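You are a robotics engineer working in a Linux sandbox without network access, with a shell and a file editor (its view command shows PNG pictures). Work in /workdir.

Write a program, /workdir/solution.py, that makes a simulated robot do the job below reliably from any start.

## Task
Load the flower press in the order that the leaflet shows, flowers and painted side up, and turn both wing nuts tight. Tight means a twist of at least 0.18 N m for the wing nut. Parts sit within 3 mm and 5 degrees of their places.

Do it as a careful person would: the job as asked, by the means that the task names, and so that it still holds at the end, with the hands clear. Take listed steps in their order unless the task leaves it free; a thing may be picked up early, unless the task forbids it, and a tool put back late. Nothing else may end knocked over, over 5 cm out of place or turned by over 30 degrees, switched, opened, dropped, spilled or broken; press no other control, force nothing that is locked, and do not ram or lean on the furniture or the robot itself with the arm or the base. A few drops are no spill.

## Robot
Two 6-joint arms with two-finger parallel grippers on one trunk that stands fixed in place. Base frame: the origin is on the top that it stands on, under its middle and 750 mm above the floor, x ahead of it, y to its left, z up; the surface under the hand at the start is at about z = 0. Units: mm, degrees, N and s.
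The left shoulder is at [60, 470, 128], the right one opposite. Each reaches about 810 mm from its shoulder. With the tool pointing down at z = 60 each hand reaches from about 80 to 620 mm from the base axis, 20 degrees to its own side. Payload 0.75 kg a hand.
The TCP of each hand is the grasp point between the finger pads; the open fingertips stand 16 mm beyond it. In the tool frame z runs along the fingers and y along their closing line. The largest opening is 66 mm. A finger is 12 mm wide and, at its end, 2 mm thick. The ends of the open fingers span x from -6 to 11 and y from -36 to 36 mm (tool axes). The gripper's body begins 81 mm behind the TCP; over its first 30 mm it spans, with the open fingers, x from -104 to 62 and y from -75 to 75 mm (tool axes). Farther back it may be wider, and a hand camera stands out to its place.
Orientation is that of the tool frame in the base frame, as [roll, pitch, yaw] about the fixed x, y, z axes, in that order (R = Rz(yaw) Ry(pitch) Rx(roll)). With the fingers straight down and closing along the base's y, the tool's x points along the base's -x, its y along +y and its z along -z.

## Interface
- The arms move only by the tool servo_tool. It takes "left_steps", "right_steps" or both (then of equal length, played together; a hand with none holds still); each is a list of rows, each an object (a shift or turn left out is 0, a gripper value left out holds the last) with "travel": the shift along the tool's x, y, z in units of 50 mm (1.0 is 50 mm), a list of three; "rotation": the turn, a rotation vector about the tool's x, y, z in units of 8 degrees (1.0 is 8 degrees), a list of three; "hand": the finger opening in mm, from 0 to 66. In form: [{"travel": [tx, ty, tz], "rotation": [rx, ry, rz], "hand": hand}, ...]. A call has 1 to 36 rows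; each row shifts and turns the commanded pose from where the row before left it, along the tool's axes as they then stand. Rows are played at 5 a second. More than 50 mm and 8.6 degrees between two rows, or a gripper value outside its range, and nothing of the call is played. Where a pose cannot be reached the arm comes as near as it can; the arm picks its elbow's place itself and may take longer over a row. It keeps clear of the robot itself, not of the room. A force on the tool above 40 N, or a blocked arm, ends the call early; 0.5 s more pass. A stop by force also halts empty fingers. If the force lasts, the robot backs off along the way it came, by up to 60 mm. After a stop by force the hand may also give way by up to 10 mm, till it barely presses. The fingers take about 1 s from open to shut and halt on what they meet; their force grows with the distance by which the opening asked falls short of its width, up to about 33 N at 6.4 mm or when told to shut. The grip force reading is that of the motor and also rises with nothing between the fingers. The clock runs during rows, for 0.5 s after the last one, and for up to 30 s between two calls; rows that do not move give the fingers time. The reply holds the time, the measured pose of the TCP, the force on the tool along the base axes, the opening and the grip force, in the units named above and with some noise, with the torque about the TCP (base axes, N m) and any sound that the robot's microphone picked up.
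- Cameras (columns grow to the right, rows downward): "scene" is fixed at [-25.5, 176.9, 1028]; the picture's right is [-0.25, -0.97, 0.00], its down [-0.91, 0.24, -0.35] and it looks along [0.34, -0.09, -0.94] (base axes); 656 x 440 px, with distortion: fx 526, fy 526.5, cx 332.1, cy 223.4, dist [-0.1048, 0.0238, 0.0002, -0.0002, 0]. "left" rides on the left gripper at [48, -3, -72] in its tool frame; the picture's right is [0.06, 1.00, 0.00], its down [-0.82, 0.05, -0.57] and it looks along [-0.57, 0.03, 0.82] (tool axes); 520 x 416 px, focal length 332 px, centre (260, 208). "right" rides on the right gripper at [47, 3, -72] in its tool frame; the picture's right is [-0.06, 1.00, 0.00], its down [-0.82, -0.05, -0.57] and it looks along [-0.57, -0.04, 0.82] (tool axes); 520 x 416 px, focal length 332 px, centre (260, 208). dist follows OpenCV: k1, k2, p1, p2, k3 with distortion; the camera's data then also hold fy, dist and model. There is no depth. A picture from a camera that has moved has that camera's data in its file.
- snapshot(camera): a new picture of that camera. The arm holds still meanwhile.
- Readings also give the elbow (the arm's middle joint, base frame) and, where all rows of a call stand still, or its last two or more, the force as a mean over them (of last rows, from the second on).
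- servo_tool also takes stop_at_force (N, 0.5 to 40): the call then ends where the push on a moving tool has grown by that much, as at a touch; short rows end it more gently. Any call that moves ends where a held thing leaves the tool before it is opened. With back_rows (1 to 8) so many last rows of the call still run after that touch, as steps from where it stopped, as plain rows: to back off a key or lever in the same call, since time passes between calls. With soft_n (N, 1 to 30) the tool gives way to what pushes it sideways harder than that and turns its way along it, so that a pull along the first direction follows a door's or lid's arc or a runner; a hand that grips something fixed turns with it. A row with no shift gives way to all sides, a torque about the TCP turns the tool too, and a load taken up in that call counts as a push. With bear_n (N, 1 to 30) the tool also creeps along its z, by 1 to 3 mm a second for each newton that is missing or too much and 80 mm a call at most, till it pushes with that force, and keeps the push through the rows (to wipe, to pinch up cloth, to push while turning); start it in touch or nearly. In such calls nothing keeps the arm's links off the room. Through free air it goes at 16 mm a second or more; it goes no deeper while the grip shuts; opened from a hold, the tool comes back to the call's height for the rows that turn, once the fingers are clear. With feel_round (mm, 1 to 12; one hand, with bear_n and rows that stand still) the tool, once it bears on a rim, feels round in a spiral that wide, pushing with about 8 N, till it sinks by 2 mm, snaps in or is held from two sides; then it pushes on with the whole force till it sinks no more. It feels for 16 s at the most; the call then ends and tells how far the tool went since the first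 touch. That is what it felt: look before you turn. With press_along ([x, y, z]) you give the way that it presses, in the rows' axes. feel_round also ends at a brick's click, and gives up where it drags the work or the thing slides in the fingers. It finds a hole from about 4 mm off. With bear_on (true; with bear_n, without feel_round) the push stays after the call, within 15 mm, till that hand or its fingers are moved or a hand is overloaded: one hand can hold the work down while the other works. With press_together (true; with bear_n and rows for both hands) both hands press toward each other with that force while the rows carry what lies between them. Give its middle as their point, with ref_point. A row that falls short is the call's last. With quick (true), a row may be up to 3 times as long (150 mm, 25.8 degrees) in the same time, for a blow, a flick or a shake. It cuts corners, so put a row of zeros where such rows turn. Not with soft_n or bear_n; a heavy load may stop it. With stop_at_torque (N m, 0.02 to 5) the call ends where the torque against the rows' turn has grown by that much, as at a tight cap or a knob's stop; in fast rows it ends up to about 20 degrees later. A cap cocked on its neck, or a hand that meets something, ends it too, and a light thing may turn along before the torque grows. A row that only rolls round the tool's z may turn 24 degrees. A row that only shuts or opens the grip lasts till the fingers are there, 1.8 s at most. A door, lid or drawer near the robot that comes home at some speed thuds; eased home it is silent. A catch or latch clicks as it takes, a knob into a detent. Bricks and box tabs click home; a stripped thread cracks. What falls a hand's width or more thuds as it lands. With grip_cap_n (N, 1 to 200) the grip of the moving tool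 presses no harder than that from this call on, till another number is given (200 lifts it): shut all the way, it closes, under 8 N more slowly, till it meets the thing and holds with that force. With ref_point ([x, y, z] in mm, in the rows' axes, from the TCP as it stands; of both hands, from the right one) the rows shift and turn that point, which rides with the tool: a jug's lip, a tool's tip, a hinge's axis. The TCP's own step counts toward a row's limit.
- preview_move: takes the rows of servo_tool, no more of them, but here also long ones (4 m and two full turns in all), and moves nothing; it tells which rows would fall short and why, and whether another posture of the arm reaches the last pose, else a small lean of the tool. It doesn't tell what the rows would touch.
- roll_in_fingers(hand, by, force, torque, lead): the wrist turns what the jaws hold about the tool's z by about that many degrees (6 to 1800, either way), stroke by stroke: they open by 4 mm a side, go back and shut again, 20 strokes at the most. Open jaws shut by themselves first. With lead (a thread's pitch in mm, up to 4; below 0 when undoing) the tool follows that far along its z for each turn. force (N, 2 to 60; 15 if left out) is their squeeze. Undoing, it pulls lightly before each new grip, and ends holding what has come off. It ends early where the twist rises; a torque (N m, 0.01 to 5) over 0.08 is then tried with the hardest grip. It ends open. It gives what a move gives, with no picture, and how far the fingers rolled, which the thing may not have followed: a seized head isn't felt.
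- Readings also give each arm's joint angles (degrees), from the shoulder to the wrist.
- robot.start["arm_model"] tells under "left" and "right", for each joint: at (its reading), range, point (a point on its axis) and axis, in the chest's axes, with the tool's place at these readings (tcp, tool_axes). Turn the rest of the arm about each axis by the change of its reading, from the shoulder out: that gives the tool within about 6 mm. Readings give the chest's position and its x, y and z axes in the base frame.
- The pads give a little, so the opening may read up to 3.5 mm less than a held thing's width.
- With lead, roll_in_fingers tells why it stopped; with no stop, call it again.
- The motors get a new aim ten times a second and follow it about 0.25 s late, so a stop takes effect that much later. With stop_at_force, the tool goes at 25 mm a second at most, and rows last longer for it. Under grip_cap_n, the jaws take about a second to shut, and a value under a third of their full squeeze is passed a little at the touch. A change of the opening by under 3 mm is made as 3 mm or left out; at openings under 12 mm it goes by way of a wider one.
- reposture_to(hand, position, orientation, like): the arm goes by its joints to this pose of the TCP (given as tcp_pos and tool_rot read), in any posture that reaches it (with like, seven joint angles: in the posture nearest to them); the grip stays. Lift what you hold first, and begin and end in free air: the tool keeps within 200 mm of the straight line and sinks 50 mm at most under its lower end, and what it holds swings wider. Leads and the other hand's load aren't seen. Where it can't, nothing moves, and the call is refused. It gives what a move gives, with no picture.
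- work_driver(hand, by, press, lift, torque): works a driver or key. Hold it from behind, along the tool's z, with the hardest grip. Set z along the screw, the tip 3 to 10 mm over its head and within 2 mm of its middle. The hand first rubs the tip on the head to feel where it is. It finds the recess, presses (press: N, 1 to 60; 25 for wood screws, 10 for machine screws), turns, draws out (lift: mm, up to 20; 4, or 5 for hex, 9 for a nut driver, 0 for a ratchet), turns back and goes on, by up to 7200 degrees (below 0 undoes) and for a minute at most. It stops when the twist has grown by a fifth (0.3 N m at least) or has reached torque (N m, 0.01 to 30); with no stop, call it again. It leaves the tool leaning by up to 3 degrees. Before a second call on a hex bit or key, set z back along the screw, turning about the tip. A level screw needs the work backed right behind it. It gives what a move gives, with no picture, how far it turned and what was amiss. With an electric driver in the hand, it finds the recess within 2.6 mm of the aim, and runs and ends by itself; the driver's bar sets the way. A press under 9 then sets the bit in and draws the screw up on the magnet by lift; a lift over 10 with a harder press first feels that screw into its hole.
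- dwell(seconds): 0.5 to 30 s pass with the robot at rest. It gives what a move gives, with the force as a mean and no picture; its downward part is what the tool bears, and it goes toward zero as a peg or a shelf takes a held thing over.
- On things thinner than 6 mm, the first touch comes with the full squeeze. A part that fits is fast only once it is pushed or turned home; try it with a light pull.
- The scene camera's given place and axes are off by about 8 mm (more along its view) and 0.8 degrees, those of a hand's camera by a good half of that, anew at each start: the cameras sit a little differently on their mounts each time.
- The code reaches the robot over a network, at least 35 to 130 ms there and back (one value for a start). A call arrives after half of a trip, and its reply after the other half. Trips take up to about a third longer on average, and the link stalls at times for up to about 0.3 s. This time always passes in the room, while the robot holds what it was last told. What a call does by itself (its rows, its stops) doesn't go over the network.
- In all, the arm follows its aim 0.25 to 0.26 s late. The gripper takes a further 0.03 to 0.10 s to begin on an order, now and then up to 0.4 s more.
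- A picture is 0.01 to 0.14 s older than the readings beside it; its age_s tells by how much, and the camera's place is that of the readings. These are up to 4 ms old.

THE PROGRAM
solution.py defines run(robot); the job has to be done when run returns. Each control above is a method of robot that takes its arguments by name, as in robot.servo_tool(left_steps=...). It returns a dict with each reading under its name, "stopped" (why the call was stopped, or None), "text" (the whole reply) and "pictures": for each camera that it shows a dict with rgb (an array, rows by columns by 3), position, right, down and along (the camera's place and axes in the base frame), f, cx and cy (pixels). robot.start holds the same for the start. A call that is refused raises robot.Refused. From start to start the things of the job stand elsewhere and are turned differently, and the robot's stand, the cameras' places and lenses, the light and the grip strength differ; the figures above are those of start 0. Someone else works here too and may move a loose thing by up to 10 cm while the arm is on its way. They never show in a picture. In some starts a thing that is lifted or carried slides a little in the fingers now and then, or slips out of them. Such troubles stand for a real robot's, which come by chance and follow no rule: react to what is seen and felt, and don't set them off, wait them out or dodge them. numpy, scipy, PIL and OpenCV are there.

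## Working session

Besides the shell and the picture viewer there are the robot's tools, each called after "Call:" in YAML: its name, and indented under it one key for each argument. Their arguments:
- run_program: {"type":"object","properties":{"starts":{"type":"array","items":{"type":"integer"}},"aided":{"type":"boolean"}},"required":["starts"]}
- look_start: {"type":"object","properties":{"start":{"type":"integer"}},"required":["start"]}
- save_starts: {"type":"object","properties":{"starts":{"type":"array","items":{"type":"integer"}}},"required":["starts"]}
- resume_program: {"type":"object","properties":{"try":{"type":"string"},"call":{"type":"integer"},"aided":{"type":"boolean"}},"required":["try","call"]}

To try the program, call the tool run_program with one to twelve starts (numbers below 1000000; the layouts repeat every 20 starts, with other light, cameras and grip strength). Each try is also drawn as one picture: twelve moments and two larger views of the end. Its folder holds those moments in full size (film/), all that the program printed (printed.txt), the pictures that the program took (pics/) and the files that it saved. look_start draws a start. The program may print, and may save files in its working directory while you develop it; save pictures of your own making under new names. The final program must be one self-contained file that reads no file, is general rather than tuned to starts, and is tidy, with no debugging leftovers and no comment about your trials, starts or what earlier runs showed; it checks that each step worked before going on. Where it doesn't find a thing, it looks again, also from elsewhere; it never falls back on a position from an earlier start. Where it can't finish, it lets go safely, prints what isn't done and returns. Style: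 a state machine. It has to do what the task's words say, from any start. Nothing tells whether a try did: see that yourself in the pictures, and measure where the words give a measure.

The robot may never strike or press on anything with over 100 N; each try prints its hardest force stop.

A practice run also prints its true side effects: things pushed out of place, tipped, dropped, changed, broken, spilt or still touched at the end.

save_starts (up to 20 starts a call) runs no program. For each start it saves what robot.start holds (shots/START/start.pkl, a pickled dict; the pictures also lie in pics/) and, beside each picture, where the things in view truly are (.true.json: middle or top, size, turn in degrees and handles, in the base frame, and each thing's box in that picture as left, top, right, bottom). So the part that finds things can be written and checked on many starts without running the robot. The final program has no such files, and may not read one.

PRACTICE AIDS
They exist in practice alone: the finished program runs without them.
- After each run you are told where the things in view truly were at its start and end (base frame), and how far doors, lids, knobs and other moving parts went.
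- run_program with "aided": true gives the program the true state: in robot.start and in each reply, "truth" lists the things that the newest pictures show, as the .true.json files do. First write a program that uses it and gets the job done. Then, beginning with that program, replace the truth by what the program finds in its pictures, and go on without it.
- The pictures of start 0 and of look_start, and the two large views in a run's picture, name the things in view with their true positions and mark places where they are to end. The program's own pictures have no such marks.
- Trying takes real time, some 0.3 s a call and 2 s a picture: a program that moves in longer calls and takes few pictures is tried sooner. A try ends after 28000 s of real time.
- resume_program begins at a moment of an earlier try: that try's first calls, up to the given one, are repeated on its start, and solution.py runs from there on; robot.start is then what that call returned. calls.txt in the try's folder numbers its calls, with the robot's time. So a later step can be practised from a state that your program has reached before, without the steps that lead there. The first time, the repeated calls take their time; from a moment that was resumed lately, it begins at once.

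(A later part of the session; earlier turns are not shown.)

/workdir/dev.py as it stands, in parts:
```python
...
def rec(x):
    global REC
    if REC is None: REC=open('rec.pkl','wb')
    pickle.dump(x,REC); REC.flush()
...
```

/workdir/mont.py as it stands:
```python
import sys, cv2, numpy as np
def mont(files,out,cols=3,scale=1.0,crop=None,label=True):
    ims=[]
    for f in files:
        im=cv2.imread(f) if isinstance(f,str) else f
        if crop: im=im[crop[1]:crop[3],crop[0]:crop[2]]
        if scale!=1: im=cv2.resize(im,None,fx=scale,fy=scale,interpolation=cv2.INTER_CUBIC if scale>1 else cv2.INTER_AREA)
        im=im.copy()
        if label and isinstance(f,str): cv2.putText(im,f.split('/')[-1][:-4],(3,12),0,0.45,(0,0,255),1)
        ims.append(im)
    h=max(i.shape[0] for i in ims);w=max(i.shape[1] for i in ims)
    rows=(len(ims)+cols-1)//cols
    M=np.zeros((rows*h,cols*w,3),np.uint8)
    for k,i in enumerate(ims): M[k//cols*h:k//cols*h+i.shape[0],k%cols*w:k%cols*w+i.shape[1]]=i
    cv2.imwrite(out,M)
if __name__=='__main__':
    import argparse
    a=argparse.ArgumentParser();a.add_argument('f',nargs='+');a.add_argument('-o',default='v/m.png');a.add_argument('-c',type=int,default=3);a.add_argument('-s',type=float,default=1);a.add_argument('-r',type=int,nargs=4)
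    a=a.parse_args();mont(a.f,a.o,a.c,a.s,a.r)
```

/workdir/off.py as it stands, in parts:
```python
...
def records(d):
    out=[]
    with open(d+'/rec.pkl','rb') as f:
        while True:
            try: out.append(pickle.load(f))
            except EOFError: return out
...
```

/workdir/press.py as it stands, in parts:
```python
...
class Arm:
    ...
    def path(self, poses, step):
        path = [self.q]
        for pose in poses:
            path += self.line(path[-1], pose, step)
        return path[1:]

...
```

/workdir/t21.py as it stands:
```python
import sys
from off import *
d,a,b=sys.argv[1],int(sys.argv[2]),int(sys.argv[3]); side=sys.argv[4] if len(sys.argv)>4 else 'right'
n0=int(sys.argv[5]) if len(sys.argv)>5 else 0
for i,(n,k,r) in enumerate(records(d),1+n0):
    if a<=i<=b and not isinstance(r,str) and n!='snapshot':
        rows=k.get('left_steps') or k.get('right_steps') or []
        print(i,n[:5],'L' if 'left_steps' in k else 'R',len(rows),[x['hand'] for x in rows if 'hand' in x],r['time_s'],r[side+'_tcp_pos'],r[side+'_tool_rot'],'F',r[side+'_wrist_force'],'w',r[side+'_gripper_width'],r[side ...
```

View /workdir/v/m.png

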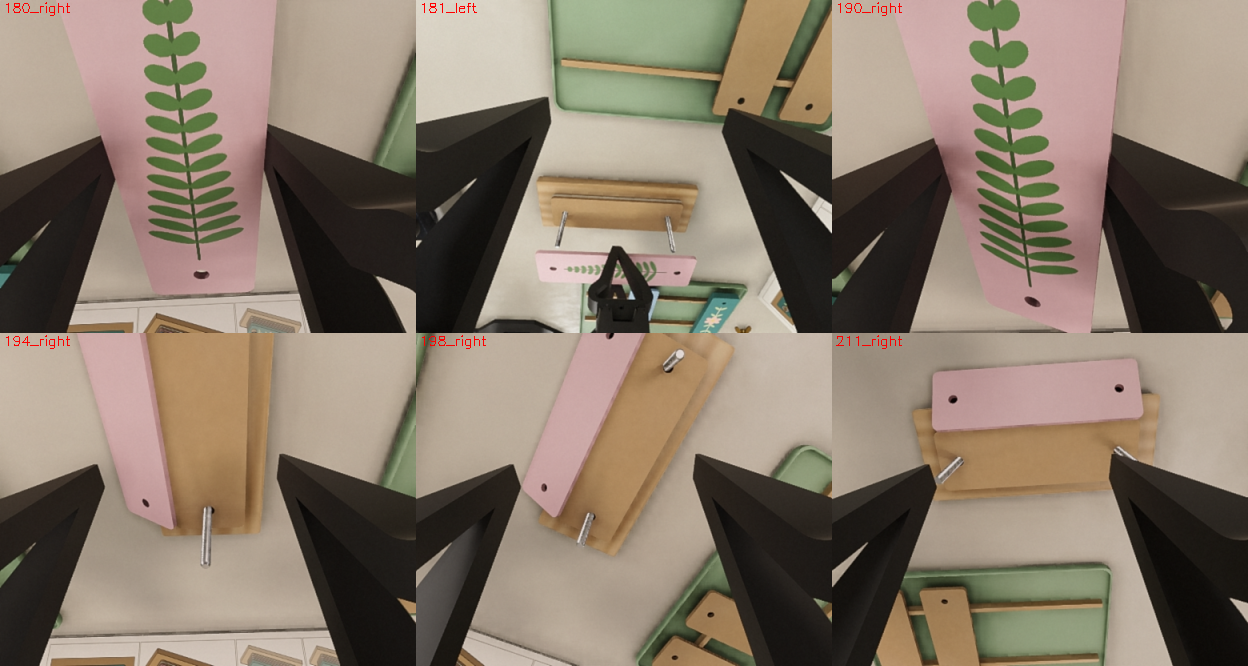

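```bash
cd /workdir; python3 t21.py runs/043_start21 292 312 right | cut -c1-230; grep -n -A12 "STATE fit_part ('washer', 1)" runs/043_start21/out.txt | cut -c1-200; grep -h "  end \|  hover" runs/043_start21/out.txt runs/033_*/out.txt runs/032_*/out.txt | cut -c1-110 | awk '/end/' | head -70
```

```text
292 servo R 8 [66.0] 558.0 [215.6, -428.8, 101.2] [-177.6, 6.0, -160.4] F [1.2, 0.5, 2.8] w 66.0 0.1 
294 servo R 8 [66.0] 560.4 [252.5, -418.8, 107.1] [-178.8, -19.0, -160.9] F [0.3, -0.2, 2.7] w 66.0 0.1 
296 servo R 14 [37.6] 564.1 [244.6, -426.8, 51.5] [179.2, 2.0, 110.3] F [0.1, 0.7, 3.9] w 38.1 0.2 
297 servo R 15 [] 567.7 [252.3, -424.1, 39.1] [173.3, 2.3, 110.2] F [1.9, 0.5, -1.3] w 38.1 0.0 
298 servo R 14 [] 571.1 [253.3, -427.1, 40.6] [174.2, 2.9, 110.4] F [0.8, 0.2, -0.8] w 38.1 0.1 
299 servo R 8 [] 573.3 [243.9, -428.3, 21.2] [-179.8, 2.1, 110.5] F [-6.8, -2.4, 16.5] w 38.5 1.6 
300 servo R 3 [] 574.5 [244.2, -428.3, 21.0] [-179.5, 2.0, 110.6] F [-11.0, -3.0, 29.2] w 38.7 2.0 
301 servo R 3 [] 575.7 [244.3, -428.3, 21.2] [-179.5, 2.0, 110.5] F [3.4, 0.5, 3.1] w 38.5 1.6 stopped in row 3 (right hand): the force on the tool passed 
302 servo R 1 [] 576.5 [244.3, -428.3, 21.2] [-179.5, 2.1, 110.7] F [0.5, 3.7, 3.6] w 38.3 0.7 
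303 servo R 3 [0.0] 578.0 [244.5, -430.0, 21.2] [-179.4, 2.5, 111.1] F [0.0, 0.8, 4.4] w 19.6 33.0 
304 servo R 3 [] 579.2 [239.9, -431.6, 40.0] [-178.7, 2.5, 110.7] F [0.0, 0.0, -5.9] w 19.6 32.7 
305 servo R 17 [] 583.3 [344.6, -5.5, 102.5] [-177.4, 2.1, 178.7] F [-7.6, -13.1, -3.0] w 19.6 33.1 
306 repos R 0 [] 584.1 [344.7, -5.8, 98.6] [-177.0, 1.9, 178.7] F [1.0, 0.7, 2.8] w 19.6 32.5 
309 servo R 15 [] 588.0 [342.9, -6.2, 88.9] [-177.5, 2.0, 178.6] F [-0.3, -1.6, -2.1] w 19.6 33.3 
310 servo R 14 [] 591.4 [345.8, -2.9, 91.9] [-177.8, 2.7, 178.7] F [1.3, 0.1, -1.3] w 19.6 33.5 
311 servo R 14 [] 594.8 [345.0, -4.4, 90.4] [-177.6, 2.4, 178.7] F [4.3, 7.0, 0.3] w 19.6 33.1 
312 servo R 13 [] 598.1 [344.9, -3.9, 80.5] [-176.8, 1.9, 178.6] F [-6.2, -9.9, 7.0] w 19.4 32.7 
68:STATE fit_part ('washer', 1) t 549 call 288 real 597 [278.5    1.48  -5.48] [([273.0, 1.0, 41.0], 175.0, 0)]
69-  ring [ 243.54 -423.18   14.15    0.      0.21] 0.91 153.0 [[241.0, -424.0, 15.0], [296.0, -424.0, 15.0]]
70-  gripped -90 [ 2.64 -2.37  7.56] 19.6
71-  hover 595 [-0.56 -0.43  1.4  -0.07] held [ 2.24 -0.13  6.98  0.1  -1.28  0.  ]
72-  end [5.73] 0.78 83.0 [ 1.95 -0.12  7.48  0.01 -3.68 -0.  ]
73-  ringcheck washer 0.66 71.0 0.0 0.0 [-1.46  0.14  3.28]
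74-STATE fit_part ('washer', -1) t 602 call 317 real 689 [278.81   0.86  -5.3 ] [([273.0, 1.0, 41.0], 175.0, 0)]
75-  ring [ 298.64 -424.46   14.23    0.      0.23] 0.92 154.0 [[339.0, -5.0, 67.0], [296.0, -425.0, 15.0]]
76-  gripped -75 [ 3.95 -1.28  7.62] 19.4
77-  hover 641 [-0.08 -0.77 -0.22 -0.14] held [ 2.62 -0.05  5.79 -0.1  -0.51 -0.  ]
78-  end [14.42] 0.78 84.0 [ 2.16 -0.04  6.37 -0.04 -1.53  0.  ]
79-  ringcheck washer 0.68 73.0 0.0 0.0 [-1.46  1.21  2.03]
80-STATE fetch_nut ('nut', 1) t 648 call 343 real 770 [278.91   0.84  -5.24] [([272.0, 1.0, 41.0], 175.0, 0)]
  end [10.58  9.03] 0.81 65.0 [2.89 0.03 4.35 0.04 0.03 0.02]
  end [11.41 10.32] 0.68 57.0 [ 3.03 -0.07  7.7   0.05 -0.32 -0.02]
  end [11.25  9.79] 0.83 67.0 [ 2.3   0.02  4.47  0.09 -0.11 -0.02]
  end [13.13 10.46] 0.89 74.0 [ 2.11 -0.08  6.18  0.37  0.44  0.11]
  end [11.37  9.36] 0.85 68.0 [ 2.51  0.03  4.61  0.18 -0.06  0.13]
  end [12.78 11.96] 0.91 75.0 [ 3.37 -0.09  4.16  0.05 -0.12 -0.15]
  end [12.32 10.63] 0.88 71.0 [ 1.9   0.04  4.71  0.11 -0.3   0.06]
  end [14.7  12.75] 0.9 73.0 [ 3.34 -0.06 -1.11 -0.08 -0.02 -0.12]
  end [12.3] 0.83 63.0 [ 3.68 -0.08  3.27  0.45  4.3   0.01]
  end [9.4] 0.76 58.0 [ 3.12 -0.03  4.22 -0.13 -0.26  0.  ]
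  end [5.73] 0.78 83.0 [ 1.95 -0.12  7.48  0.01 -3.68 -0.  ]
  end [14.42] 0.78 84.0 [ 2.16 -0.04  6.37 -0.04 -1.53  0.  ]
  end [5.47] 0.96 47.0 [ 4.43 -0.16 -2.28 -1.21  0.23  0.14]
  end [5.81] 0.92 44.0 [ 6.15 -0.23 -0.15 -1.46  5.79  0.67]
```

```bash
cd /workdir; sed -n 1,420p src/b_view.py
```

```text
# ---------------------------------------------------------------- outlines
# An outline is, for an eye given in the thing's frame: edge points, outward normals and tangents.

def join(*outlines):
    return tuple(np.vstack(parts) for parts in zip(*outlines))


def level_edge(points, normals):
    return points, normals, np.cross(Z, normals)


def slab_outline(eye, length, width, height):
    """The silhouette of a slab with round corners whose top is at z = 0."""
    xs, ys = np.linspace(6 - length / 2, length / 2 - 6, 40), np.linspace(6 - width / 2, width / 2 - 6, 16)
    points = np.array([(x, s * width / 2, 0) for s in (1, -1) for x in xs]
                      + [(s * length / 2, y, 0) for s in (1, -1) for y in ys])
    normals = np.array([Y * s for s in (1, -1) for _ in xs] + [X * s for s in (1, -1) for _ in ys])
    points[((eye - points) * normals).sum(1) > 0, 2] = -height
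    return level_edge(points, normals)


def circle_outline(centre, radius, count=16, eye=None, side=0):
    """A level circle; with an eye, only its near (side 1) or far (side -1) part."""
    angles = np.arange(count) * 2 * np.pi / count
    normals = np.c_[np.cos(angles), np.sin(angles), 0 * angles]
    if side:
        normals = normals[side * (normals @ (eye - centre) - radius) > 0]
    return level_edge(centre + radius * normals, normals)


def rod_outline(eye, centre, radius, low, high, count):
    """The two flanks of an upright cylinder."""
    way = eye[:2] - centre[:2]
    middle, half = np.arctan2(way[1], way[0]), np.arccos(min(1.0, radius / (np.linalg.norm(way) + 1e-6)))
    normals = np.repeat([[np.cos(a), np.sin(a), 0] for a in (middle + half, middle - half)], count, 0)
    points = np.r_[centre[:2], 0] + radius * normals + np.outer(np.tile(np.linspace(low, high, count), 2), Z)
    return points, normals, np.tile(Z, (2 * count, 1))


def plate_outline(kind):
    def outline(eye):
        return join(slab_outline(eye, PLATE_LENGTH, PLATE_WIDTH, THICKNESS[kind]),
                    circle_outline(X * HOLE_X, HOLE_R), circle_outline(-X * HOLE_X, HOLE_R))
    return outline


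def ring_outline(kind):
    """A spacer or a washer whose top is at z = 0."""
    radius, height, bevel = RING_RADIUS[kind], THICKNESS[kind], RING_BEVEL[kind]

    def outline(eye):
        parts = [circle_outline(-bevel * Z, radius, 56, eye, -1), circle_outline((bevel - height) * Z, radius, 56, eye, 1)]
        if kind == "spacer":
            return join(*parts, circle_outline(0 * Z, HOLE_R, 20))
        if np.hypot(*eye[:2]) > 0.3 * eye[2] and eye[2] < 120:
            parts.append(circle_outline(0 * Z, radius - bevel, 56, eye, 1))
        return join(*parts, circle_outline(0 * Z, HOLE_R, 28, eye, 1), circle_outline(-height * Z, HOLE_R, 28, eye, -1))
    return outline


def nut_bodies():
    """The corners of a wing nut's hub and of both its wings."""
    rim = circle_outline(0 * Z, HUB_R, 20)[0]
    wing = np.array([(x, y, z) for y, z in WING for x in (WING_HALF, -WING_HALF)])
    return [np.vstack([rim + Z * (0.3 - THICKNESS["nut"]), rim + Z * (HUB_TOP - 0.3)]), wing, wing * [1, -1, 1]]


def nut_outline(eye, bodies=nut_bodies()):
    """The silhouette of a wing nut."""
    ahead = unit(Z * NUT_MIDDLE - eye)
    side = unit(np.cross(ahead, X if abs(ahead[0]) < 0.7 else Y))
    axes = np.array([side, np.cross(ahead, side)])

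    def seen(points):
        return (points - eye) @ axes.T / ((points - eye) @ ahead)[:, None] * np.linalg.norm(eye)

    hulls = [body[cv2.convexHull(seen(body).astype(np.float32), returnPoints=False).ravel()] for body in bodies]
    parts = []
    for hull in hulls:
        edges = np.roll(hull, -1, 0) - hull
        ends = np.r_[0, np.cumsum(np.linalg.norm(edges @ axes.T, axis=1))]
        along = np.arange(0.5, ends[-1], 1.3)
        edge = np.searchsorted(ends, along) - 1
        points = hull[edge] + ((along - ends[edge]) / np.diff(ends)[edge])[:, None] * edges[edge]
        normals, outside = unit(np.cross(edges[edge], ahead)), np.ones(len(points), bool)
        for other in hulls:
            if other is not hull:
                corners = seen(other)
                inward = unit(np.roll(corners, -1, 0) - corners)[:, ::-1] * [-1, 1]
                outside &= ((seen(points)[:, None] - corners) * inward).sum(2).min(1) < -0.4
        parts.append((points[outside], normals[outside], unit(edges[edge])[outside]))
    return join(*parts)


def wings_outline(eye):
    """What shows of a wing nut while fingers hold its hub."""
    outline = nut_outline(eye)
    return tuple(part[abs(outline[0][:, 1]) > HUB_R + 1.7] for part in outline)


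def behind_box(eye, points, low, high):
    """Which points a box hides from the eye."""
    ray = points - eye + 1e-9
    a, b = (np.asarray(low) - eye) / ray, (np.asarray(high) - eye) / ray
    enter, leave = np.minimum(a, b).max(1), np.maximum(a, b).min(1)
    return (enter < leave) & (enter < 1) & (leave > 0)


def base_outline(stack, covered=(0.0, 0.0)):
    """The base under plates of this height; covered tells how far other parts reach up each bolt beyond that."""
    def outline(eye):
        parts, top = [slab_outline(eye, BASE_LENGTH, BASE_WIDTH, BASE_SIDE)], BOLT_TOP - BASE_TOP
        for x, extra in zip((HOLE_X, -HOLE_X), covered):
            low = stack + extra + 4
            if low < top - 3:
                parts.append(rod_outline(eye, X * x, BOLT_R, low, top - 2, max(4, int((top - low) / 3))))
                parts.append(circle_outline(np.array([x, 0, top - 0.4]), BOLT_R - 0.1, 24, eye, -1))
        points, normals, tangents = join(*parts)
        half = np.array([PLATE_LENGTH / 2 + 3, PLATE_WIDTH / 2 + 3, 0])
        keep = ~behind_box(eye, points, -half, half + Z * (stack + 1)) | (stack == 0)
        return points[keep], normals[keep], tangents[keep]
    return outline


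def finger_outline(opening):
    def outline(eye):
        parts = []
        for s in (1, -1):
            corners = (FINGER + Y * opening / 2) * [1, s, 1]
            for a, b, count, normal in ((0, 1, 14, X), (2, 3, 10, -Y * s), (3, 4, 16, -Y * s)):
                along = np.linspace(0.1, 0.9, count)[:, None]
                parts.append((corners[a] + along * (corners[b] - corners[a]), np.tile(normal, (count, 1)),
                              np.tile(unit(corners[b] - corners[a]), (count, 1))))
        return join(*parts)
    return outline


# ---------------------------------------------------------------- pictures

# Colours as log(red / green) and log(blue / green) against the table, with how far they may stray.
COLOURS = {
    "tan": (0.135, -0.23, 0.085, 0.125), "tray": (-0.2, -0.16, 0.11, 0.11), "pink": (0.1, 0.04, 0.06, 0.06),
    "blue": (-0.16, 0.12, 0.1, 0.075), "teal": (-0.75, 0.04, 0.5, 0.13), "purple": (0.14, 0.33, 0.16, 0.22),
    "plain": (0.0, 0.0, 0.055, 0.065), "brass": (0.28, -1.2, 0.3, 0.72), "steel": (0.0, 0.06, 0.08, 0.12),
}


class Fit:
    """An outline laid onto a picture: its pose, how well the edges agree, and how firmly they fix the pose."""

    def __init__(self, pose, share=0.0, count=0, firmness=None):
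        self.pose, self.share, self.count, self.firmness = pose, share, count, firmness

    def good(self, share=0.62, count=40):
        return self.share >= share and self.count >= count


def fit_outline(sights, outline, pose, spread, reaches=(6, 4, 3, 2, 2), prior=None):
    """Refines a pose on the edges of one or more views; it stays within about spread of the prior.

    Each sight is a view and the transform that takes the pose into that view's camera frame.
    """
    prior = pose if prior is None else prior
    x, spread = untwist(inv(prior) @ pose), np.asarray(spread, float)
    for reach in reaches:
        traces, found = [], []
        for view, into in sights:
            points, pixels, across = view.trace(outline, into @ prior @ twist(x))
            if len(points) < 10:
                return Fit(prior)
            offset, strength = view.edges(pixels, across, reach)
            traces.append((view, into @ prior, points, pixels + offset[:, None] * across, across))
            found = np.r_[found, strength > 1.0]

        def misses(x):
            return np.concatenate([((view.project(apply(start @ twist(x), points)) - targets) * across).sum(1)
                                   for view, start, points, targets, across in traces])

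        for _ in range(3):
            weight = found / (1 + (misses(x) / (0.3 * reach)) ** 2) / max(0.7, reach / 4)
            x, normal = gauss_newton(lambda x: np.r_[weight * misses(x), x / spread], x, 1)
    agree = found * (np.abs(misses(x)) < 0.45 * max(2, reaches[-1]))
    return Fit(prior @ twist(x), agree.mean(), agree.sum(), normal - np.diag(spread ** -2.0))


def triangulate(views, outline, pose, spread, reaches):
    """Refines a pose in the base frame on several views at once."""
    return fit_outline([(view, inv(view.camera)) for view in views], outline, pose, spread, reaches)


class View:
    """One picture from a hand's camera, evened out in brightness and colour."""

    def __init__(self, arm, picture, opening):
        self.arm, self.opening = arm, opening
        self.f = picture["f"]
        self.centre = np.array([picture["cx"], picture["cy"]]) - 0.5
        self.q = arm.chain.inverse(camera_pose(picture) @ inv(arm.nominal_mount), arm.q)
        self.raw = picture["rgb"]
        self.height, self.width = self.raw.shape[:2]
        self.develop()

    def develop(self):
        self.free = self.free_of_fingers()
        rgb = self.raw.astype(np.float32) + 1
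        clipped = np.clip((rgb.min(2, keepdims=True) - 235) / 20, 0, 1)
        rgb = rgb / (self.arm.white * (1 - clipped) + clipped).astype(np.float32)
        self.rgb = rgb / np.float32(np.percentile(rgb.max(2)[self.free], 80) / 0.82)
        lab = cv2.cvtColor(np.clip(self.rgb / 1.15, 0, 1), cv2.COLOR_RGB2Lab) * np.float32([0.65, 1.1, 1.1])
        self.lab = cv2.GaussianBlur(lab, (0, 0), 0.7)
        smooth = cv2.GaussianBlur(self.rgb, (0, 0), 0.9) + 0.01
        self.red, self.blue = np.log(smooth[..., 0] / smooth[..., 1]), np.log(smooth[..., 2] / smooth[..., 1])
        self.bright = smooth.max(2)

    @property
    def tool(self):
        return self.arm.true_pose(self.q)

    @property
    def camera(self):
        return self.tool @ self.arm.mount

    def project(self, points):
        """Pixels of points given in the camera's frame."""
        return points[..., :2] / np.maximum(points[..., 2:], 1.0) * self.f + self.centre

    def pixels(self, points):
        """Pixels of points given in the base frame."""
        return self.project(apply(inv(self.camera), points))

    def on_level(self, pixels, z):
        """Where the rays through these pixels meet the height z."""
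        camera = self.camera
        offsets = (np.asarray(pixels, float) - self.centre) / self.f
        rays = np.concatenate([offsets, np.ones_like(offsets[..., :1])], -1) @ camera[:3, :3].T
        return camera[:3, 3] + rays * ((z - camera[2, 3]) / np.minimum(rays[..., 2:], -1e-3))

    def free_of_fingers(self):
        mask = np.zeros((self.height, self.width), np.uint8)
        for s in (1, -1):
            root = FINGER[3] + 1.9 * (FINGER[4] - FINGER[3])
            corners = np.vstack([FINGER[0] + Y * 70, FINGER, root, root + Y * 70]) + Y * self.opening / 2
            pixels = self.project(apply(inv(self.arm.mount), corners * [1, s, 1]))
            cv2.fillPoly(mask, [np.round(pixels).astype(np.int32)], 1)
        return cv2.dilate(mask, np.ones((7, 7), np.uint8)) == 0

    def sees(self, pixels, border=3):
        col, row = np.round(pixels[..., 0]).astype(int), np.round(pixels[..., 1]).astype(int)
        inside = (col >= border) & (col < self.width - border) & (row >= border) & (row < self.height - border)
        return inside & self.free[np.clip(row, 0, self.height - 1), np.clip(col, 0, self.width - 1)]

    def colour(self, name):
        red, blue, red_range, blue_range = COLOURS[name]
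        near = ((self.red - red) / red_range) ** 2 + ((self.blue - blue) / blue_range) ** 2 < 1
        return near & (self.bright > (0.15 if name == "brass" else 0.3)) & self.free

    @staticmethod
    def sample(image, pixels):
        pixels = pixels.astype(np.float32)
        return cv2.remap(image, pixels[..., 0], pixels[..., 1], cv2.INTER_LINEAR, borderMode=cv2.BORDER_REPLICATE)

    def trace(self, outline, pose):
        """The visible points of an outline at this pose in the camera's frame, their pixels and their normals."""
        points, normals, tangents = outline(inv(pose)[:3, 3])
        seen = apply(pose, points)
        pixels = self.project(seen)
        across = unit((self.project(apply(pose, points + 0.1 * tangents)) - pixels)[:, ::-1] * [1, -1])
        across *= np.sign(((self.project(apply(pose, points + 0.1 * normals)) - pixels) * across).sum(1))[:, None]
        keep = self.sees(pixels) & (seen[:, 2] > 20)
        return points[keep], pixels[keep], across[keep]

    def edges(self, pixels, across, reach):
        """How far the likeliest edge lies along each normal, and its strength."""
        steps = np.arange(-reach - 1, reach + 1.01, 0.5)
        along = across[:, ::-1] * [1, -1]
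        line = pixels[:, None] + steps[:, None] * across[:, None]
        profile = sum(self.sample(self.lab, line + k * along[:, None]) for k in (-1, 0, 1)) / 3
        slope = np.linalg.norm(profile[:, 2:] - profile[:, :-2], axis=2)
        steps, inner = steps[2:-2], slope[:, 1:-1]
        peaks = (inner >= slope[:, 2:]) & (inner >= slope[:, :-2]) & self.sees(line[:, 2:-2], 1)
        score = peaks * inner * np.exp(-0.5 * (steps / reach) ** 2)
        rows, best = np.arange(len(pixels)), score.argmax(1)
        a, b, c = slope[rows, best], slope[rows, best + 1], slope[rows, best + 2]
        return steps[best] + np.clip(0.25 * (a - c) / np.minimum(a - 2 * b + c, -1e-6), -0.5, 0.5), score.max(1)

    def slide(self, outline, pose, reach, swing, step=2.0):
        """Tries shifts and turns of a pose (camera frame) within its own plane for the best-matching edges."""
        points, pixels, across = self.trace(outline, pose)
        if len(points) < 10:
            return pose
        grid = np.arange(-reach, reach + 0.01, step)
        offsets = np.array([(x, y, 0) for x in grid for y in grid])
        best = (-1, pose)
        for angle in np.arange(-swing, swing + 0.01, step):
            tried = self.project(apply(pose, apply(turn(Z, angle), points) + offsets[:, None]))
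            span = across * max(1.5, 0.6 * step * self.f / pose[2, 3])
            jump = np.linalg.norm(self.sample(self.lab, tried + span) - self.sample(self.lab, tried - span), axis=2)
            score = (np.minimum(jump, 14) * self.sees(tried)).sum(1)
            if score.max() > best[0]:
                best = (score.max(), pose @ shift(*offsets[score.argmax()]) @ turn(Z, angle))
        return best[1]

    def fit(self, outline, pose, spread, reaches=(6, 4, 3, 2, 2), prior=None):
        """Refines a pose given in the camera's frame."""
        return fit_outline([(self, np.eye(4))], outline, pose, spread, reaches, prior)

    def locate(self, outline, pose, reach=0, swing=0):
        """Finds a thing that lies level near this pose (base frame)."""
        camera = self.camera
        seen = inv(camera) @ pose
        if reach:
            seen = self.slide(outline, seen, reach, swing)
        doubt = self.arm.doubt
        fit = self.fit(outline, seen, [8, 8, 0.6 * doubt, 0.2 * doubt, 0.2 * doubt, 6],
                       (12, 9, 6, 4, 3, 2, 2) if doubt > 2 else (7, 5, 3, 2, 2))
        fit.seen, fit.pose = fit.pose, camera @ fit.pose
        return fit

    def held(self, kind, held, spread):
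        """The fit of a part between the fingers, near this pose in the tool's frame."""
        prior = inv(self.arm.mount) @ held
        if kind in RING_RADIUS:
            self.free = np.ones_like(self.free)
            outline, reaches = ring_outline(kind), (3, 2, 2)
        else:
            outline, reaches = nut_outline if kind == "nut" else plate_outline(kind), (6, 4, 3, 2, 2)
        starts = [shift(x) for x in (0, 1.2, -1.2, 2.5, -2.5, 4, -4)]
        starts += [shift(x) @ turn(Y, s * spread[4]) for x in (0, 2, -2) for s in (1, -1)]
        fit = max((self.fit(outline, prior @ start, spread, reaches, prior) for start in starts), key=lambda fit: fit.count)
        fit.pose = self.arm.mount @ fit.pose
        return fit

    def clutter(self, pose, length, width):
        """How much there is to see within a level box."""
        xs, ys = np.meshgrid(np.arange(-length / 2, length / 2 + 0.1), np.arange(-width / 2, width / 2 + 0.1))
        patch = self.sample(self.lab, self.pixels(apply(pose, np.dstack([xs, ys, 0 * xs]))))
        return np.abs(np.gradient(patch, axis=(0, 1))).mean()

    def from_above(self, z, scale=2.5, reach=330.0):
        """A grid of points on the level z round the spot looked at, their pixels and which are visible."""
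        middle = self.on_level(self.centre - [0, 60], z)
        steps = np.arange(-reach, reach, scale)
        grid = np.dstack([*np.meshgrid(middle[0] + steps, middle[1] + steps), np.full((len(steps),) * 2, z)])
        pixels = self.pixels(grid)
        steep = np.linalg.norm(grid[..., :2] - self.camera[:2, 3], axis=2) < 1.8 * (self.camera[2, 3] - z)
        return grid, pixels, self.sees(pixels) & steep

    def stencil(self, z, layers, period=180, most=4, scale=2.5):
        """Level poses at which coloured boxes match best.

        Each layer is (colour mask, weight, box, box cut out of it), a box being (middle x, length, width).
        """
        grid, pixels, visible = self.from_above(z, scale)
        steps = np.arange(-125, 125.1, scale)
        xs, ys = np.meshgrid(steps, steps)
        maps = [self.sample(layer[0].astype(np.float32), pixels) * visible for layer in layers]
        visible = visible.astype(np.float32)
        best, best_yaw = np.full(visible.shape, -9.0), np.zeros(visible.shape)
        for yaw in range(0, period, 6):
            c, s = np.cos(np.radians(yaw)), np.sin(np.radians(yaw))
            u, v, score = c * xs + s * ys, c * ys - s * xs, 0
            for image, (_, weight, *boxes) in zip(maps, layers):
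                inside = [(abs(u - x) <= length / 2) & (abs(v) <= width / 2) for x, length, width in boxes]
                kernel = (inside[0] & ~inside[1] if len(boxes) > 1 else inside[0]).astype(np.float32)
                kernel /= kernel.sum()
                cover = cv2.filter2D(visible, -1, kernel, borderType=cv2.BORDER_CONSTANT)
                share = cv2.filter2D(image, -1, kernel, borderType=cv2.BORDER_CONSTANT)
                score = score + weight * share / (0.3 + 0.7 * cover)
            best_yaw[score > best] = yaw
            best = np.maximum(best, score)
        found = []
        for _ in range(most):
            at = np.unravel_index(best.argmax(), best.shape)
            found.append((best[at], flat(*grid[at], best_yaw[at])))
            local = apply(inv(found[-1][1]), grid)
            best[(abs(local[..., 0]) < 100) & (abs(local[..., 1]) < 45)] = -9
        return found

    def share(self, mask, pose, length, width):
        """The part of a level box's visible area that the mask covers, and the part that is visible."""
        xs, ys = np.meshgrid(np.linspace(-length / 2, length / 2, 41), np.linspace(-width / 2, width / 2, 15))
        pixels = self.pixels(apply(pose, np.dstack([xs, ys, 0 * xs])))
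        visible = self.sees(pixels)
        return (self.sample(mask.astype(np.float32), pixels) * visible).sum() / max(1, visible.sum()), visible.mean()

    def plate_kind(self, pose):
        """Which plate lies at this pose, by its colours; None if none."""
        shares = {name: self.share(self.colour(name), pose, PLATE_LENGTH - 10, PLATE_WIDTH - 8)[0]
                  for name in ("tan", "pink", "blue", "teal", "purple", "plain")}
        if shares["purple"] > 0.03 and shares["plain"] > 0.35:
            return "lavender"
        for name, kind, least in (("tan", "card", 0.7), ("teal", "board", 0.4), ("blue", "daisy", 0.3),
                                  ("pink", "fern", 0.3)):
            if shares[name] > least:
                return kind
        return None

    def plates(self, kind):
        """Fits of all plates of this kind in view, whether on the tray's rails or lower down."""
        whole, around = (0, PLATE_LENGTH, PLATE_WIDTH), (0, PLATE_LENGTH + 24, PLATE_WIDTH + 24)
        if kind == "lavender":
            mask = self.colour("purple")
            body = mask | self.colour("plain")
            layers = [(mask, 1.2, (31, 50, 28)), (body, 0.4, whole), (body, -0.3, around, whole)]
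        else:
            mask = self.colour({"card": "tan", "fern": "pink", "daisy": "blue", "board": "teal"}[kind])
            layers = [(mask, 1, (0, PLATE_LENGTH, PLATE_WIDTH), (0, 110, 30)), (mask, -1, around, whole)]
        if mask.sum() < 100:
            return []
        fits = []
        for level in (RAIL_TOP, 0.0):
            z = level + THICKNESS[kind]
            for score, pose in self.stencil(z, layers, 360 if kind == "lavender" else 180, 4 if kind == "card" else 1):
                if score > 0.4 and all(apart(pose, other.pose) > 35 for other in fits):
                    fit = self.locate(plate_outline(kind), pose, 8, 6)
                    if fit.good(count=50) and self.plate_kind(fit.pose) == kind:
                        fits.append(fit)
            if fits and kind != "card":
                break
```

```bash
cd /workdir; sed -n 420,480p src/b_view.py; cat exp1.py | head -60; cat build.sh; for d in runs/033_* runs/032_*; do echo $d; ls $d | head -3; grep -h "end \|hover" $d/printed.txt $d/out.txt 2>/dev/null | cut -c1-100 | paste - - | head -14; done
```

```text
                break
        return fits

    def base(self, stack, covered):
        """The fit of the press's base, if it is in view."""
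        mask, whole = self.colour("tan"), (0, BASE_LENGTH + 4, BASE_WIDTH + 4)
        around = (0, BASE_LENGTH + 34, BASE_WIDTH + 34)
        layers = [(mask, 1, whole, (0, PLATE_LENGTH, PLATE_WIDTH)), (mask | self.colour("tray"), -1, around, whole)]
        for score, pose in self.stencil(BASE_TOP - 3, layers, most=2):
            if score > 0.35:
                fit = self.locate(base_outline(stack, covered), shift(z=3) @ pose, 10, 6)
                if fit.good():
                    return fit
        return None

    def rings(self, kind, z):
        """Fits of the spacers or washers in view whose tops lie at about this height."""
        grid, pixels, visible = self.from_above(z, 1.0, 230.0)
        lab, radius = self.sample(self.lab, pixels), RING_RADIUS[kind]
        tint = self.sample(self.colour("tan" if kind == "spacer" else "steel").astype(np.float32), pixels) * visible
        face, rim, bore = np.zeros((3, *visible.shape), np.float32)
        for angle in np.arange(12) * np.pi / 6:
            def at(image, distance):
                return np.roll(image, np.round(distance * np.array([np.sin(angle), np.cos(angle)])).astype(int), (0, 1))
            face += at(tint, 7) / 12
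            rim += np.minimum(np.linalg.norm(at(lab, radius + 2.5) - at(lab, radius - 2.5), axis=2) / 9, 1) / 12
            bore += np.minimum(np.linalg.norm(at(lab, 6) - at(lab, 2), axis=2) / 12, 1) / 12
        score, fits = face * rim * bore, []
        while score.max() > 0.3 and len(fits) < 6:
            spot = grid[np.unravel_index(score.argmax(), score.shape)]
            score[np.linalg.norm(grid - spot, axis=2) < 16] = 0
            fit = self.fit(ring_outline(kind), inv(self.camera) @ shift(*spot), (3, 3, 3, 1, 1, 1), (4, 3, 2, 2))
            fit.pose = self.camera @ fit.pose
            fits.append(fit)
        return fits

    def shows_plate(self, kind, pose):
        """Whether a plate lies at this pose; a card's edges hardly show against the base, so its colour has to do."""
        fit = self.locate(plate_outline(kind), pose, 6, 2)
        LOG.append((kind, round(fit.share, 2), fit.count, self.plate_kind(pose), (fit.pose - pose)[:3, 3]))  # dev
        if kind == "card":
            return self.plate_kind(pose) == kind
        return self.plate_kind(fit.pose) == kind and fit.good(0.55) and np.linalg.norm((fit.pose - pose)[:3, 3]) < 7

    def shows_ring(self, kind, pose):
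        """Whether a spacer or a washer sits level on a bolt at this pose."""
        fit = triangulate([self], ring_outline(kind), pose, (3, 3, 1.5, 1, 1, 0.1), (12, 9, 6, 4, 3))
        face = np.array([circle_outline(0 * Z, radius, 24)[0] for radius in (6, 7, 8, 9)])
        pixels = self.pixels(apply(fit.pose, face))
        tan, teal = (self.sample(self.colour(name).astype(np.float32), pixels).mean() for name in ("tan", "teal"))
        LOG.append((kind, round(fit.share, 2), fit.count, round(tan, 2), round(teal, 2), (fit.pose - pose)[:3, 3]))  # dev
        return (fit.good(0.5, 20) and np.linalg.norm((fit.pose - pose)[:3, 3]) < 6.5 and teal < 0.15
                and (tan > 0.4) == (kind == "spacer"))

    def brassiness(self):
        """From 0 to 1, how much each pixel looks like brass; a glaring highlight may be."""
        yellow = np.clip((-self.blue - 0.3) / 0.3, 0, 1) * (self.red > -0.08) * (self.bright > 0.12)
        return np.maximum(yellow, 0.6 * np.clip((self.bright - 1.0) / 0.1, 0, 1)).astype(np.float32)

    def brass_spots(self, z):
        """Places at this height where there is about a nut's worth of brass."""
from dev import *
def pick(w,J,h,name,force=15,prot=4):
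    kind=name[0]; p=h.things[name]; top=p[2,3]
    yaw=-h.sign*90+wrap(heading(p)+h.sign*90,180); p=flat(*p[:3,3],yaw)
    v=h.view_from(p[:3,3],yaw,200,20)
    f=v.locate(plate_outline(kind),p,8,6); pr('plate',xyh(f.pose),f.share,f.count)
    p=levelled(f.pose,top,yaw)
    g=pointing_down(p[:3,3]+Z*(TIP_Z-THICKNESS[kind]-prot),heading(p))@shift(-TIP_X)
    h.move(shift(z=25)@g,step=25)
    t=w.t; ok=h.settle(g,(1,1.2,.6),3); pr('settle',ok,w.t-t,untwist(inv(g)@h.pose))
    rel=inv(h.pose)@p
    pr('grip',h.grip(0,force),J.link.reply[h.side+'_finger_force'],untwist(inv(g)@h.pose))
    h.move(shift(z=TRAVEL_Z-g[2,3])@g,rest=2)
    return rel
def in_hand(h,v,kind,rel,spread=(3,.7,2,.7,2,.7)):
    prior=inv(h.mount)@rel
    f=v.fit(plate_outline(kind),prior,spread,(12,8,5,3,2,2))
    return h.mount@f.pose,f
def rd(rel): return np.r_[rel[:3,3],rotvec(np.diag([-1.,1,-1])@rel[:3,:3])]
def in_hand2(h,v,kind,rel):
    prior=inv(h.mount)@rel
    f=v.fit(plate_outline(kind),prior,(2,.7,3,.7,2,.7),(5,4,3,2,2))
    return h.mount@f.pose,f
def remeasure(w,J,h,kind,rel,b,verbose=False):
    bs=[]
    for dy in (50,-50):
        above=shift(z=BOLT_TOP-BASE_TOP+THICKNESS[kind]+16)@b
        h.move(above@shift(y=dy)@inv(rel),rest=2)
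        v=h.look(); rel,f=in_hand2(h,v,kind,rel)
        pts=v.project(apply(f.pose,[[87,28,0],[-87,28,0],[-87,-28,0],[87,-28,0]]))
        m=np.zeros(v.free.shape,np.uint8);cv2.fillPoly(m,[np.round(pts).astype(np.int32)],1)
        v.free&=m==0
        fb=v.locate(base_outline(J.stack),b); bs.append(xyh(fb.pose))
        if verbose: pr('   in hand',rd(rel),round(f.share,2),'base',xyh(fb.pose),fb.count)
    m=np.mean(bs,0)
    return rel,flat(m[0],m[1],BASE_TOP,m[3])
from scipy.spatial.transform import Rotation as SR
def anchor(w,J,h):
    r=h.chain.pose(h.q)
    J.link.reply=w.reposture_to(hand=h.side,position=r[:3,3].tolist(),orientation=SR.from_matrix(r[:3,:3]).as_euler('xyz',degrees=True).tolist()); h.aim=r
def hover(h,pose,rounds=2):
    goal,bias=h.solve(pose),np.zeros(6); path=h.line(h.q,pose,20.)
    for c in range(rounds):
        h.follow(path+h.shaking(goal+bias,12),step=49,swing=8.4)
        path,bias=[],bias+(goal-h.q)/(c+1)
    return bias
#!/bin/bash
cd /workdir; cat src/*.py > press.py
runs/033_start0
calls.txt
ck_109.pkl
ck_111.pkl
runs/033_start12
calls.txt
ck_103.pkl
ck_105.pkl
runs/033_start13
calls.txt
ck_128.pkl
ck_156.pkl
runs/033_start15
calls.txt
ck_114.pkl
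ck_116.pkl
runs/032_start0
calls.txt
film
film.png
runs/032_start13
calls.txt
film
film.png
runs/032_start15
calls.txt
film
film.png
```

```bash
cd /workdir; for d in runs/033_* runs/032_*; do echo $d; ls $d | grep -v "ck_\|png" | tr '\n' ' '; for f in $d/out*.txt $d/printed.txt $d/log*; do [ -f $f ] && grep -h " end \| hover\|TROUBLE" $f | cut -c1-60 | tr '\n' ' ' | sed 's/  */ /g; s/held \[[^h^e]*//g' | cut -c1-1100; done; echo; done; sed -n 1,60p dev.py
```

```text
runs/033_start0
calls.txt film out.txt pics printed.txt rec.pkl solution.py start.pkl TROUBLE 156 call 74 ready_nut a wing nut lies out of reach N TROUBLE 189 call 92 ready_nut the wing nut was missed stoppe TROUBLE 208 call 105 ready_nut a wing nut lies out of reach TROUBLE 232 call 121 ready_nut a wing nut lies out of reach TROUBLE 257 call 137 ready_nut a wing nut lies out of reach TROUBLE 281 call 153 ready_nut a wing nut lies out of reach 

runs/033_start12
calls.txt film out.txt pics printed.txt rec.pkl solution.py start.pkl TROUBLE 210 call 99 ready_nut a wing nut lies out of reach N TROUBLE 287 call 136 ready_nut a wing nut lies out of reach TROUBLE 430 call 205 ready_nut a wing nut does not stand up 

runs/033_start13
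calls.txt film out.txt pics printed.txt rec.pkl solution.py start.pkl TROUBLE 314 call 152 ready_nut a wing nut does not stand up 

runs/033_start15
calls.txt film out.txt pics printed.txt rec.pkl solution.py start.pkl TROUBLE 222 call 110 ready_nut the wing nut was missed None TROUBLE 263 call 134 ready_nut the wing nut was missed None TROUBLE 335 call 171 ready_nut the wing nut was missed None TROUBLE 374 call 190 ready_nut the wing nut was missed None TROUBLE 413 call 212 ready_nut the right arm was stopped whi TROUBLE 498 call 262 ready_nut the wing nut was missed None 

runs/032_start0
calls.txt film leaf.pkl out.txt pics printed.txt rec.pkl solution.py start.pkl 
runs/032_start13
calls.txt film leaf.pkl out.txt pics printed.txt rec.pkl solution.py start.pkl 
runs/032_start15
calls.txt film leaf.pkl out.txt pics printed.txt rec.pkl solution.py start.pkl 
"""dev harness: logging, checkpoints, truth"""
import sys, os, pickle, time, copy
sys.path.insert(0,'/workdir')
import numpy as np, cv2
import press as P
from press import *
np.set_printoptions(precision=2,suppress=True,linewidth=170)
OUT=None
def pr(*a):
    global OUT
    if OUT is None: OUT=open('out.txt','w')
    print(*a,file=OUT,flush=True)
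REC=None
def strip(r):
    r=dict(r)
    if 'pictures' in r: r['pictures']={c:{a:b for a,b in p.items() if a!='rgb'} for c,p in r['pictures'].items()}
    return r
def rec(x):
    global REC
    if REC is None: REC=open('rec.pkl','wb')
    pickle.dump(x,REC); REC.flush()
class Wrap:
    """counts calls, keeps newest truth"""
    def __init__(s,robot,n=0):
        s._r=robot; s.start=robot.start; s.Refused=robot.Refused; s.n=n; s.truth=robot.start.get('truth'); s.t=0
        pickle.dump(robot.start,open('start.pkl','wb'))
    def __getattr__(s,name):
        f=getattr(s._r,name)
        def g(**k):
            s.n+=1
            try: r=f(**k)
            except s.Refused as e:
                rec((name,k,'refused '+str(e))); raise
            rec((name,k,strip(r)))
            if r.get('truth'): s.truth=r['truth']
            if 'time_s' in r: s.t=r['time_s']
            return r
        return g
def true(w,word):
    return [(t['centre'],t['yaw'],t['tilt']) for t in (w.truth or []) if word in t['name']]
class Pk(pickle.Pickler):
    def persistent_id(s,o): return 'robot' if isinstance(o,Wrap) else None
def save(w,obj,name):
    with open(f'ck_{name}.pkl','wb') as f:
        p=Pk(f);p.dump((w.n,obj))
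    pr('checkpoint',name,'call',w.n,'t',w.t)
def load(w,path):
    class U(pickle.Unpickler):
        def persistent_load(s,i): return w
    n,obj=U(open(path,'rb')).load()
    if w is not None: w.n=n
    return obj
def draw(v,items,scale=1):
    im=np.clip(v.rgb[...,::-1]*255,0,255).astype(np.uint8)
    im=cv2.resize(im,None,fx=scale,fy=scale,interpolation=cv2.INTER_CUBIC)
    for outline,pose in items:
        _,px,_=v.trace(outline,pose)
        for u in (px+.5)*scale-.5: cv2.circle(im,(int(round(u[0])),int(round(u[1]))),0 if scale==1 else 1,(0,0,255),-1)
    return im
def xyh(p): return np.r_[p[:3,3],heading(p),tilt(p)]
```

```bash
cd /workdir; cat > t42.py <<'E'
import sys,glob,os
from off import *
for d in sys.argv[1:]:
    if not os.path.exists(d+'/rec.pkl'): continue
    prev=None; lifts=0
    for i,(n,k,r) in enumerate(records(d),1):
        if isinstance(r,str) or n=='snapshot': continue
        for s in('left','right'):
            rows=k.get(s+'_steps') or []
            w=r[s+'_gripper_width']
            if prev is not None and not any('hand' in x for x in rows) and prev[s+'_finger_force']>4 and prev[s+'_gripper_width']>5:
                dw=w-prev[s+'_gripper_width']
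                if abs(dw)>1.0: print(d[5:],i,s,len(rows),'t',r['time_s'],'w',prev[s+'_gripper_width'],'->',w,'z',prev[s+'_tcp_pos'][2],r[s+'_tcp_pos'][2],(r['stopped'] or '')[:70])
        prev=r
E
python3 t42.py runs/03[3]* runs/04* | cut -c1-170
```

```text
033_start12 115 right 5 t 244.5 w 36.5 -> 35.0 z 21.5 38.6 
033_start12 192 right 5 t 391.9 w 34.1 -> 0.0 z 16.1 23.3 stopped in row 3 (right hand): the held thing left the tool; the comma
033_start13 141 right 5 t 293.1 w 34.4 -> 0.0 z 21.0 35.4 stopped in row 3 (right hand): the held thing left the tool; the comma
033_start15 212 right 15 t 412.7 w 34.7 -> 0.0 z 45.4 28.4 stopped in row 4 (right hand): the held thing left the tool; the comma
040_start13 80 left 13 t 352.3 w 34.4 -> 33.0 z 104.4 88.9 
041_start0 150 left 13 t 327.4 w 34.5 -> 32.8 z 110.7 93.7 
041_start12 120 left 0 t 265.0 w 34.8 -> 32.8 z 114.2 116.5 
041_start16 142 left 0 t 293.3 w 32.4 -> 29.2 z 116.3 116.6 
041_start19 135 left 15 t 280.0 w 34.6 -> 33.4 z 117.2 95.2 
041_start19 193 left 15 t 406.0 w 35.4 -> 33.6 z 118.8 110.7 
041_start19 215 left 14 t 458.8 w 33.6 -> 32.2 z 109.9 105.8 
041_start19 218 left 13 t 468.9 w 31.6 -> 12.0 z 101.6 85.7 
041_start19 338 right 5 t 681.9 w 13.2 -> 8.8 z 23.4 29.9 
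041_start19 386 left 14 t 799.2 w 33.6 -> 30.4 z 110.4 94.7 
041_start19 389 left 13 t 809.2 w 30.4 -> 12.4 z 95.7 85.2 
041_start19 467 right 15 t 954.7 w 34.8 -> 33.6 z 109.1 102.3 
041_start4 152 left 0 t 344.4 w 34.7 -> 33.0 z 114.9 118.0 
041_start4 229 left 13 t 471.6 w 33.7 -> 32.3 z 108.1 89.8 
041_start9 108 left 13 t 226.3 w 34.6 -> 33.1 z 108.2 94.7 
042_start14 117 left 13 t 249.8 w 34.6 -> 32.9 z 105.4 90.1 
042_start15 194 left 13 t 388.3 w 33.5 -> 31.9 z 104.2 85.2 
042_start19 150 left 13 t 323.7 w 33.8 -> 32.2 z 113.0 90.8 
042_start19 200 left 13 t 432.3 w 34.4 -> 32.8 z 113.1 93.1 
042_start20 106 left 13 t 240.6 w 34.8 -> 32.8 z 112.6 94.0 
042_start24 110 left 13 t 233.5 w 35.1 -> 32.5 z 106.8 90.4 
042_start24 133 right 5 t 275.3 w 13.0 -> 11.7 z 16.3 31.6 
042_start24 155 left 13 t 334.7 w 35.6 -> 34.3 z 110.5 95.3 
043_start21 276 left 14 t 526.5 w 18.7 -> 17.6 z 43.9 119.1 
043_start21 358 right 5 t 676.5 w 13.0 -> 11.9 z 21.9 40.7 
043_start21 378 left 13 t 720.9 w 33.7 -> 32.1 z 107.2 88.3 
043_start21 425 left 13 t 817.3 w 34.1 -> 32.6 z 110.1 91.1 
043_start27 156 right 13 t 325.2 w 51.2 -> 45.2 z 92.2 75.6 
043_start27 158 right 5 t 326.6 w 45.2 -> 20.8 z 75.6 60.4 stopped in row 3 (right hand): the held thing left the tool; the comma
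```

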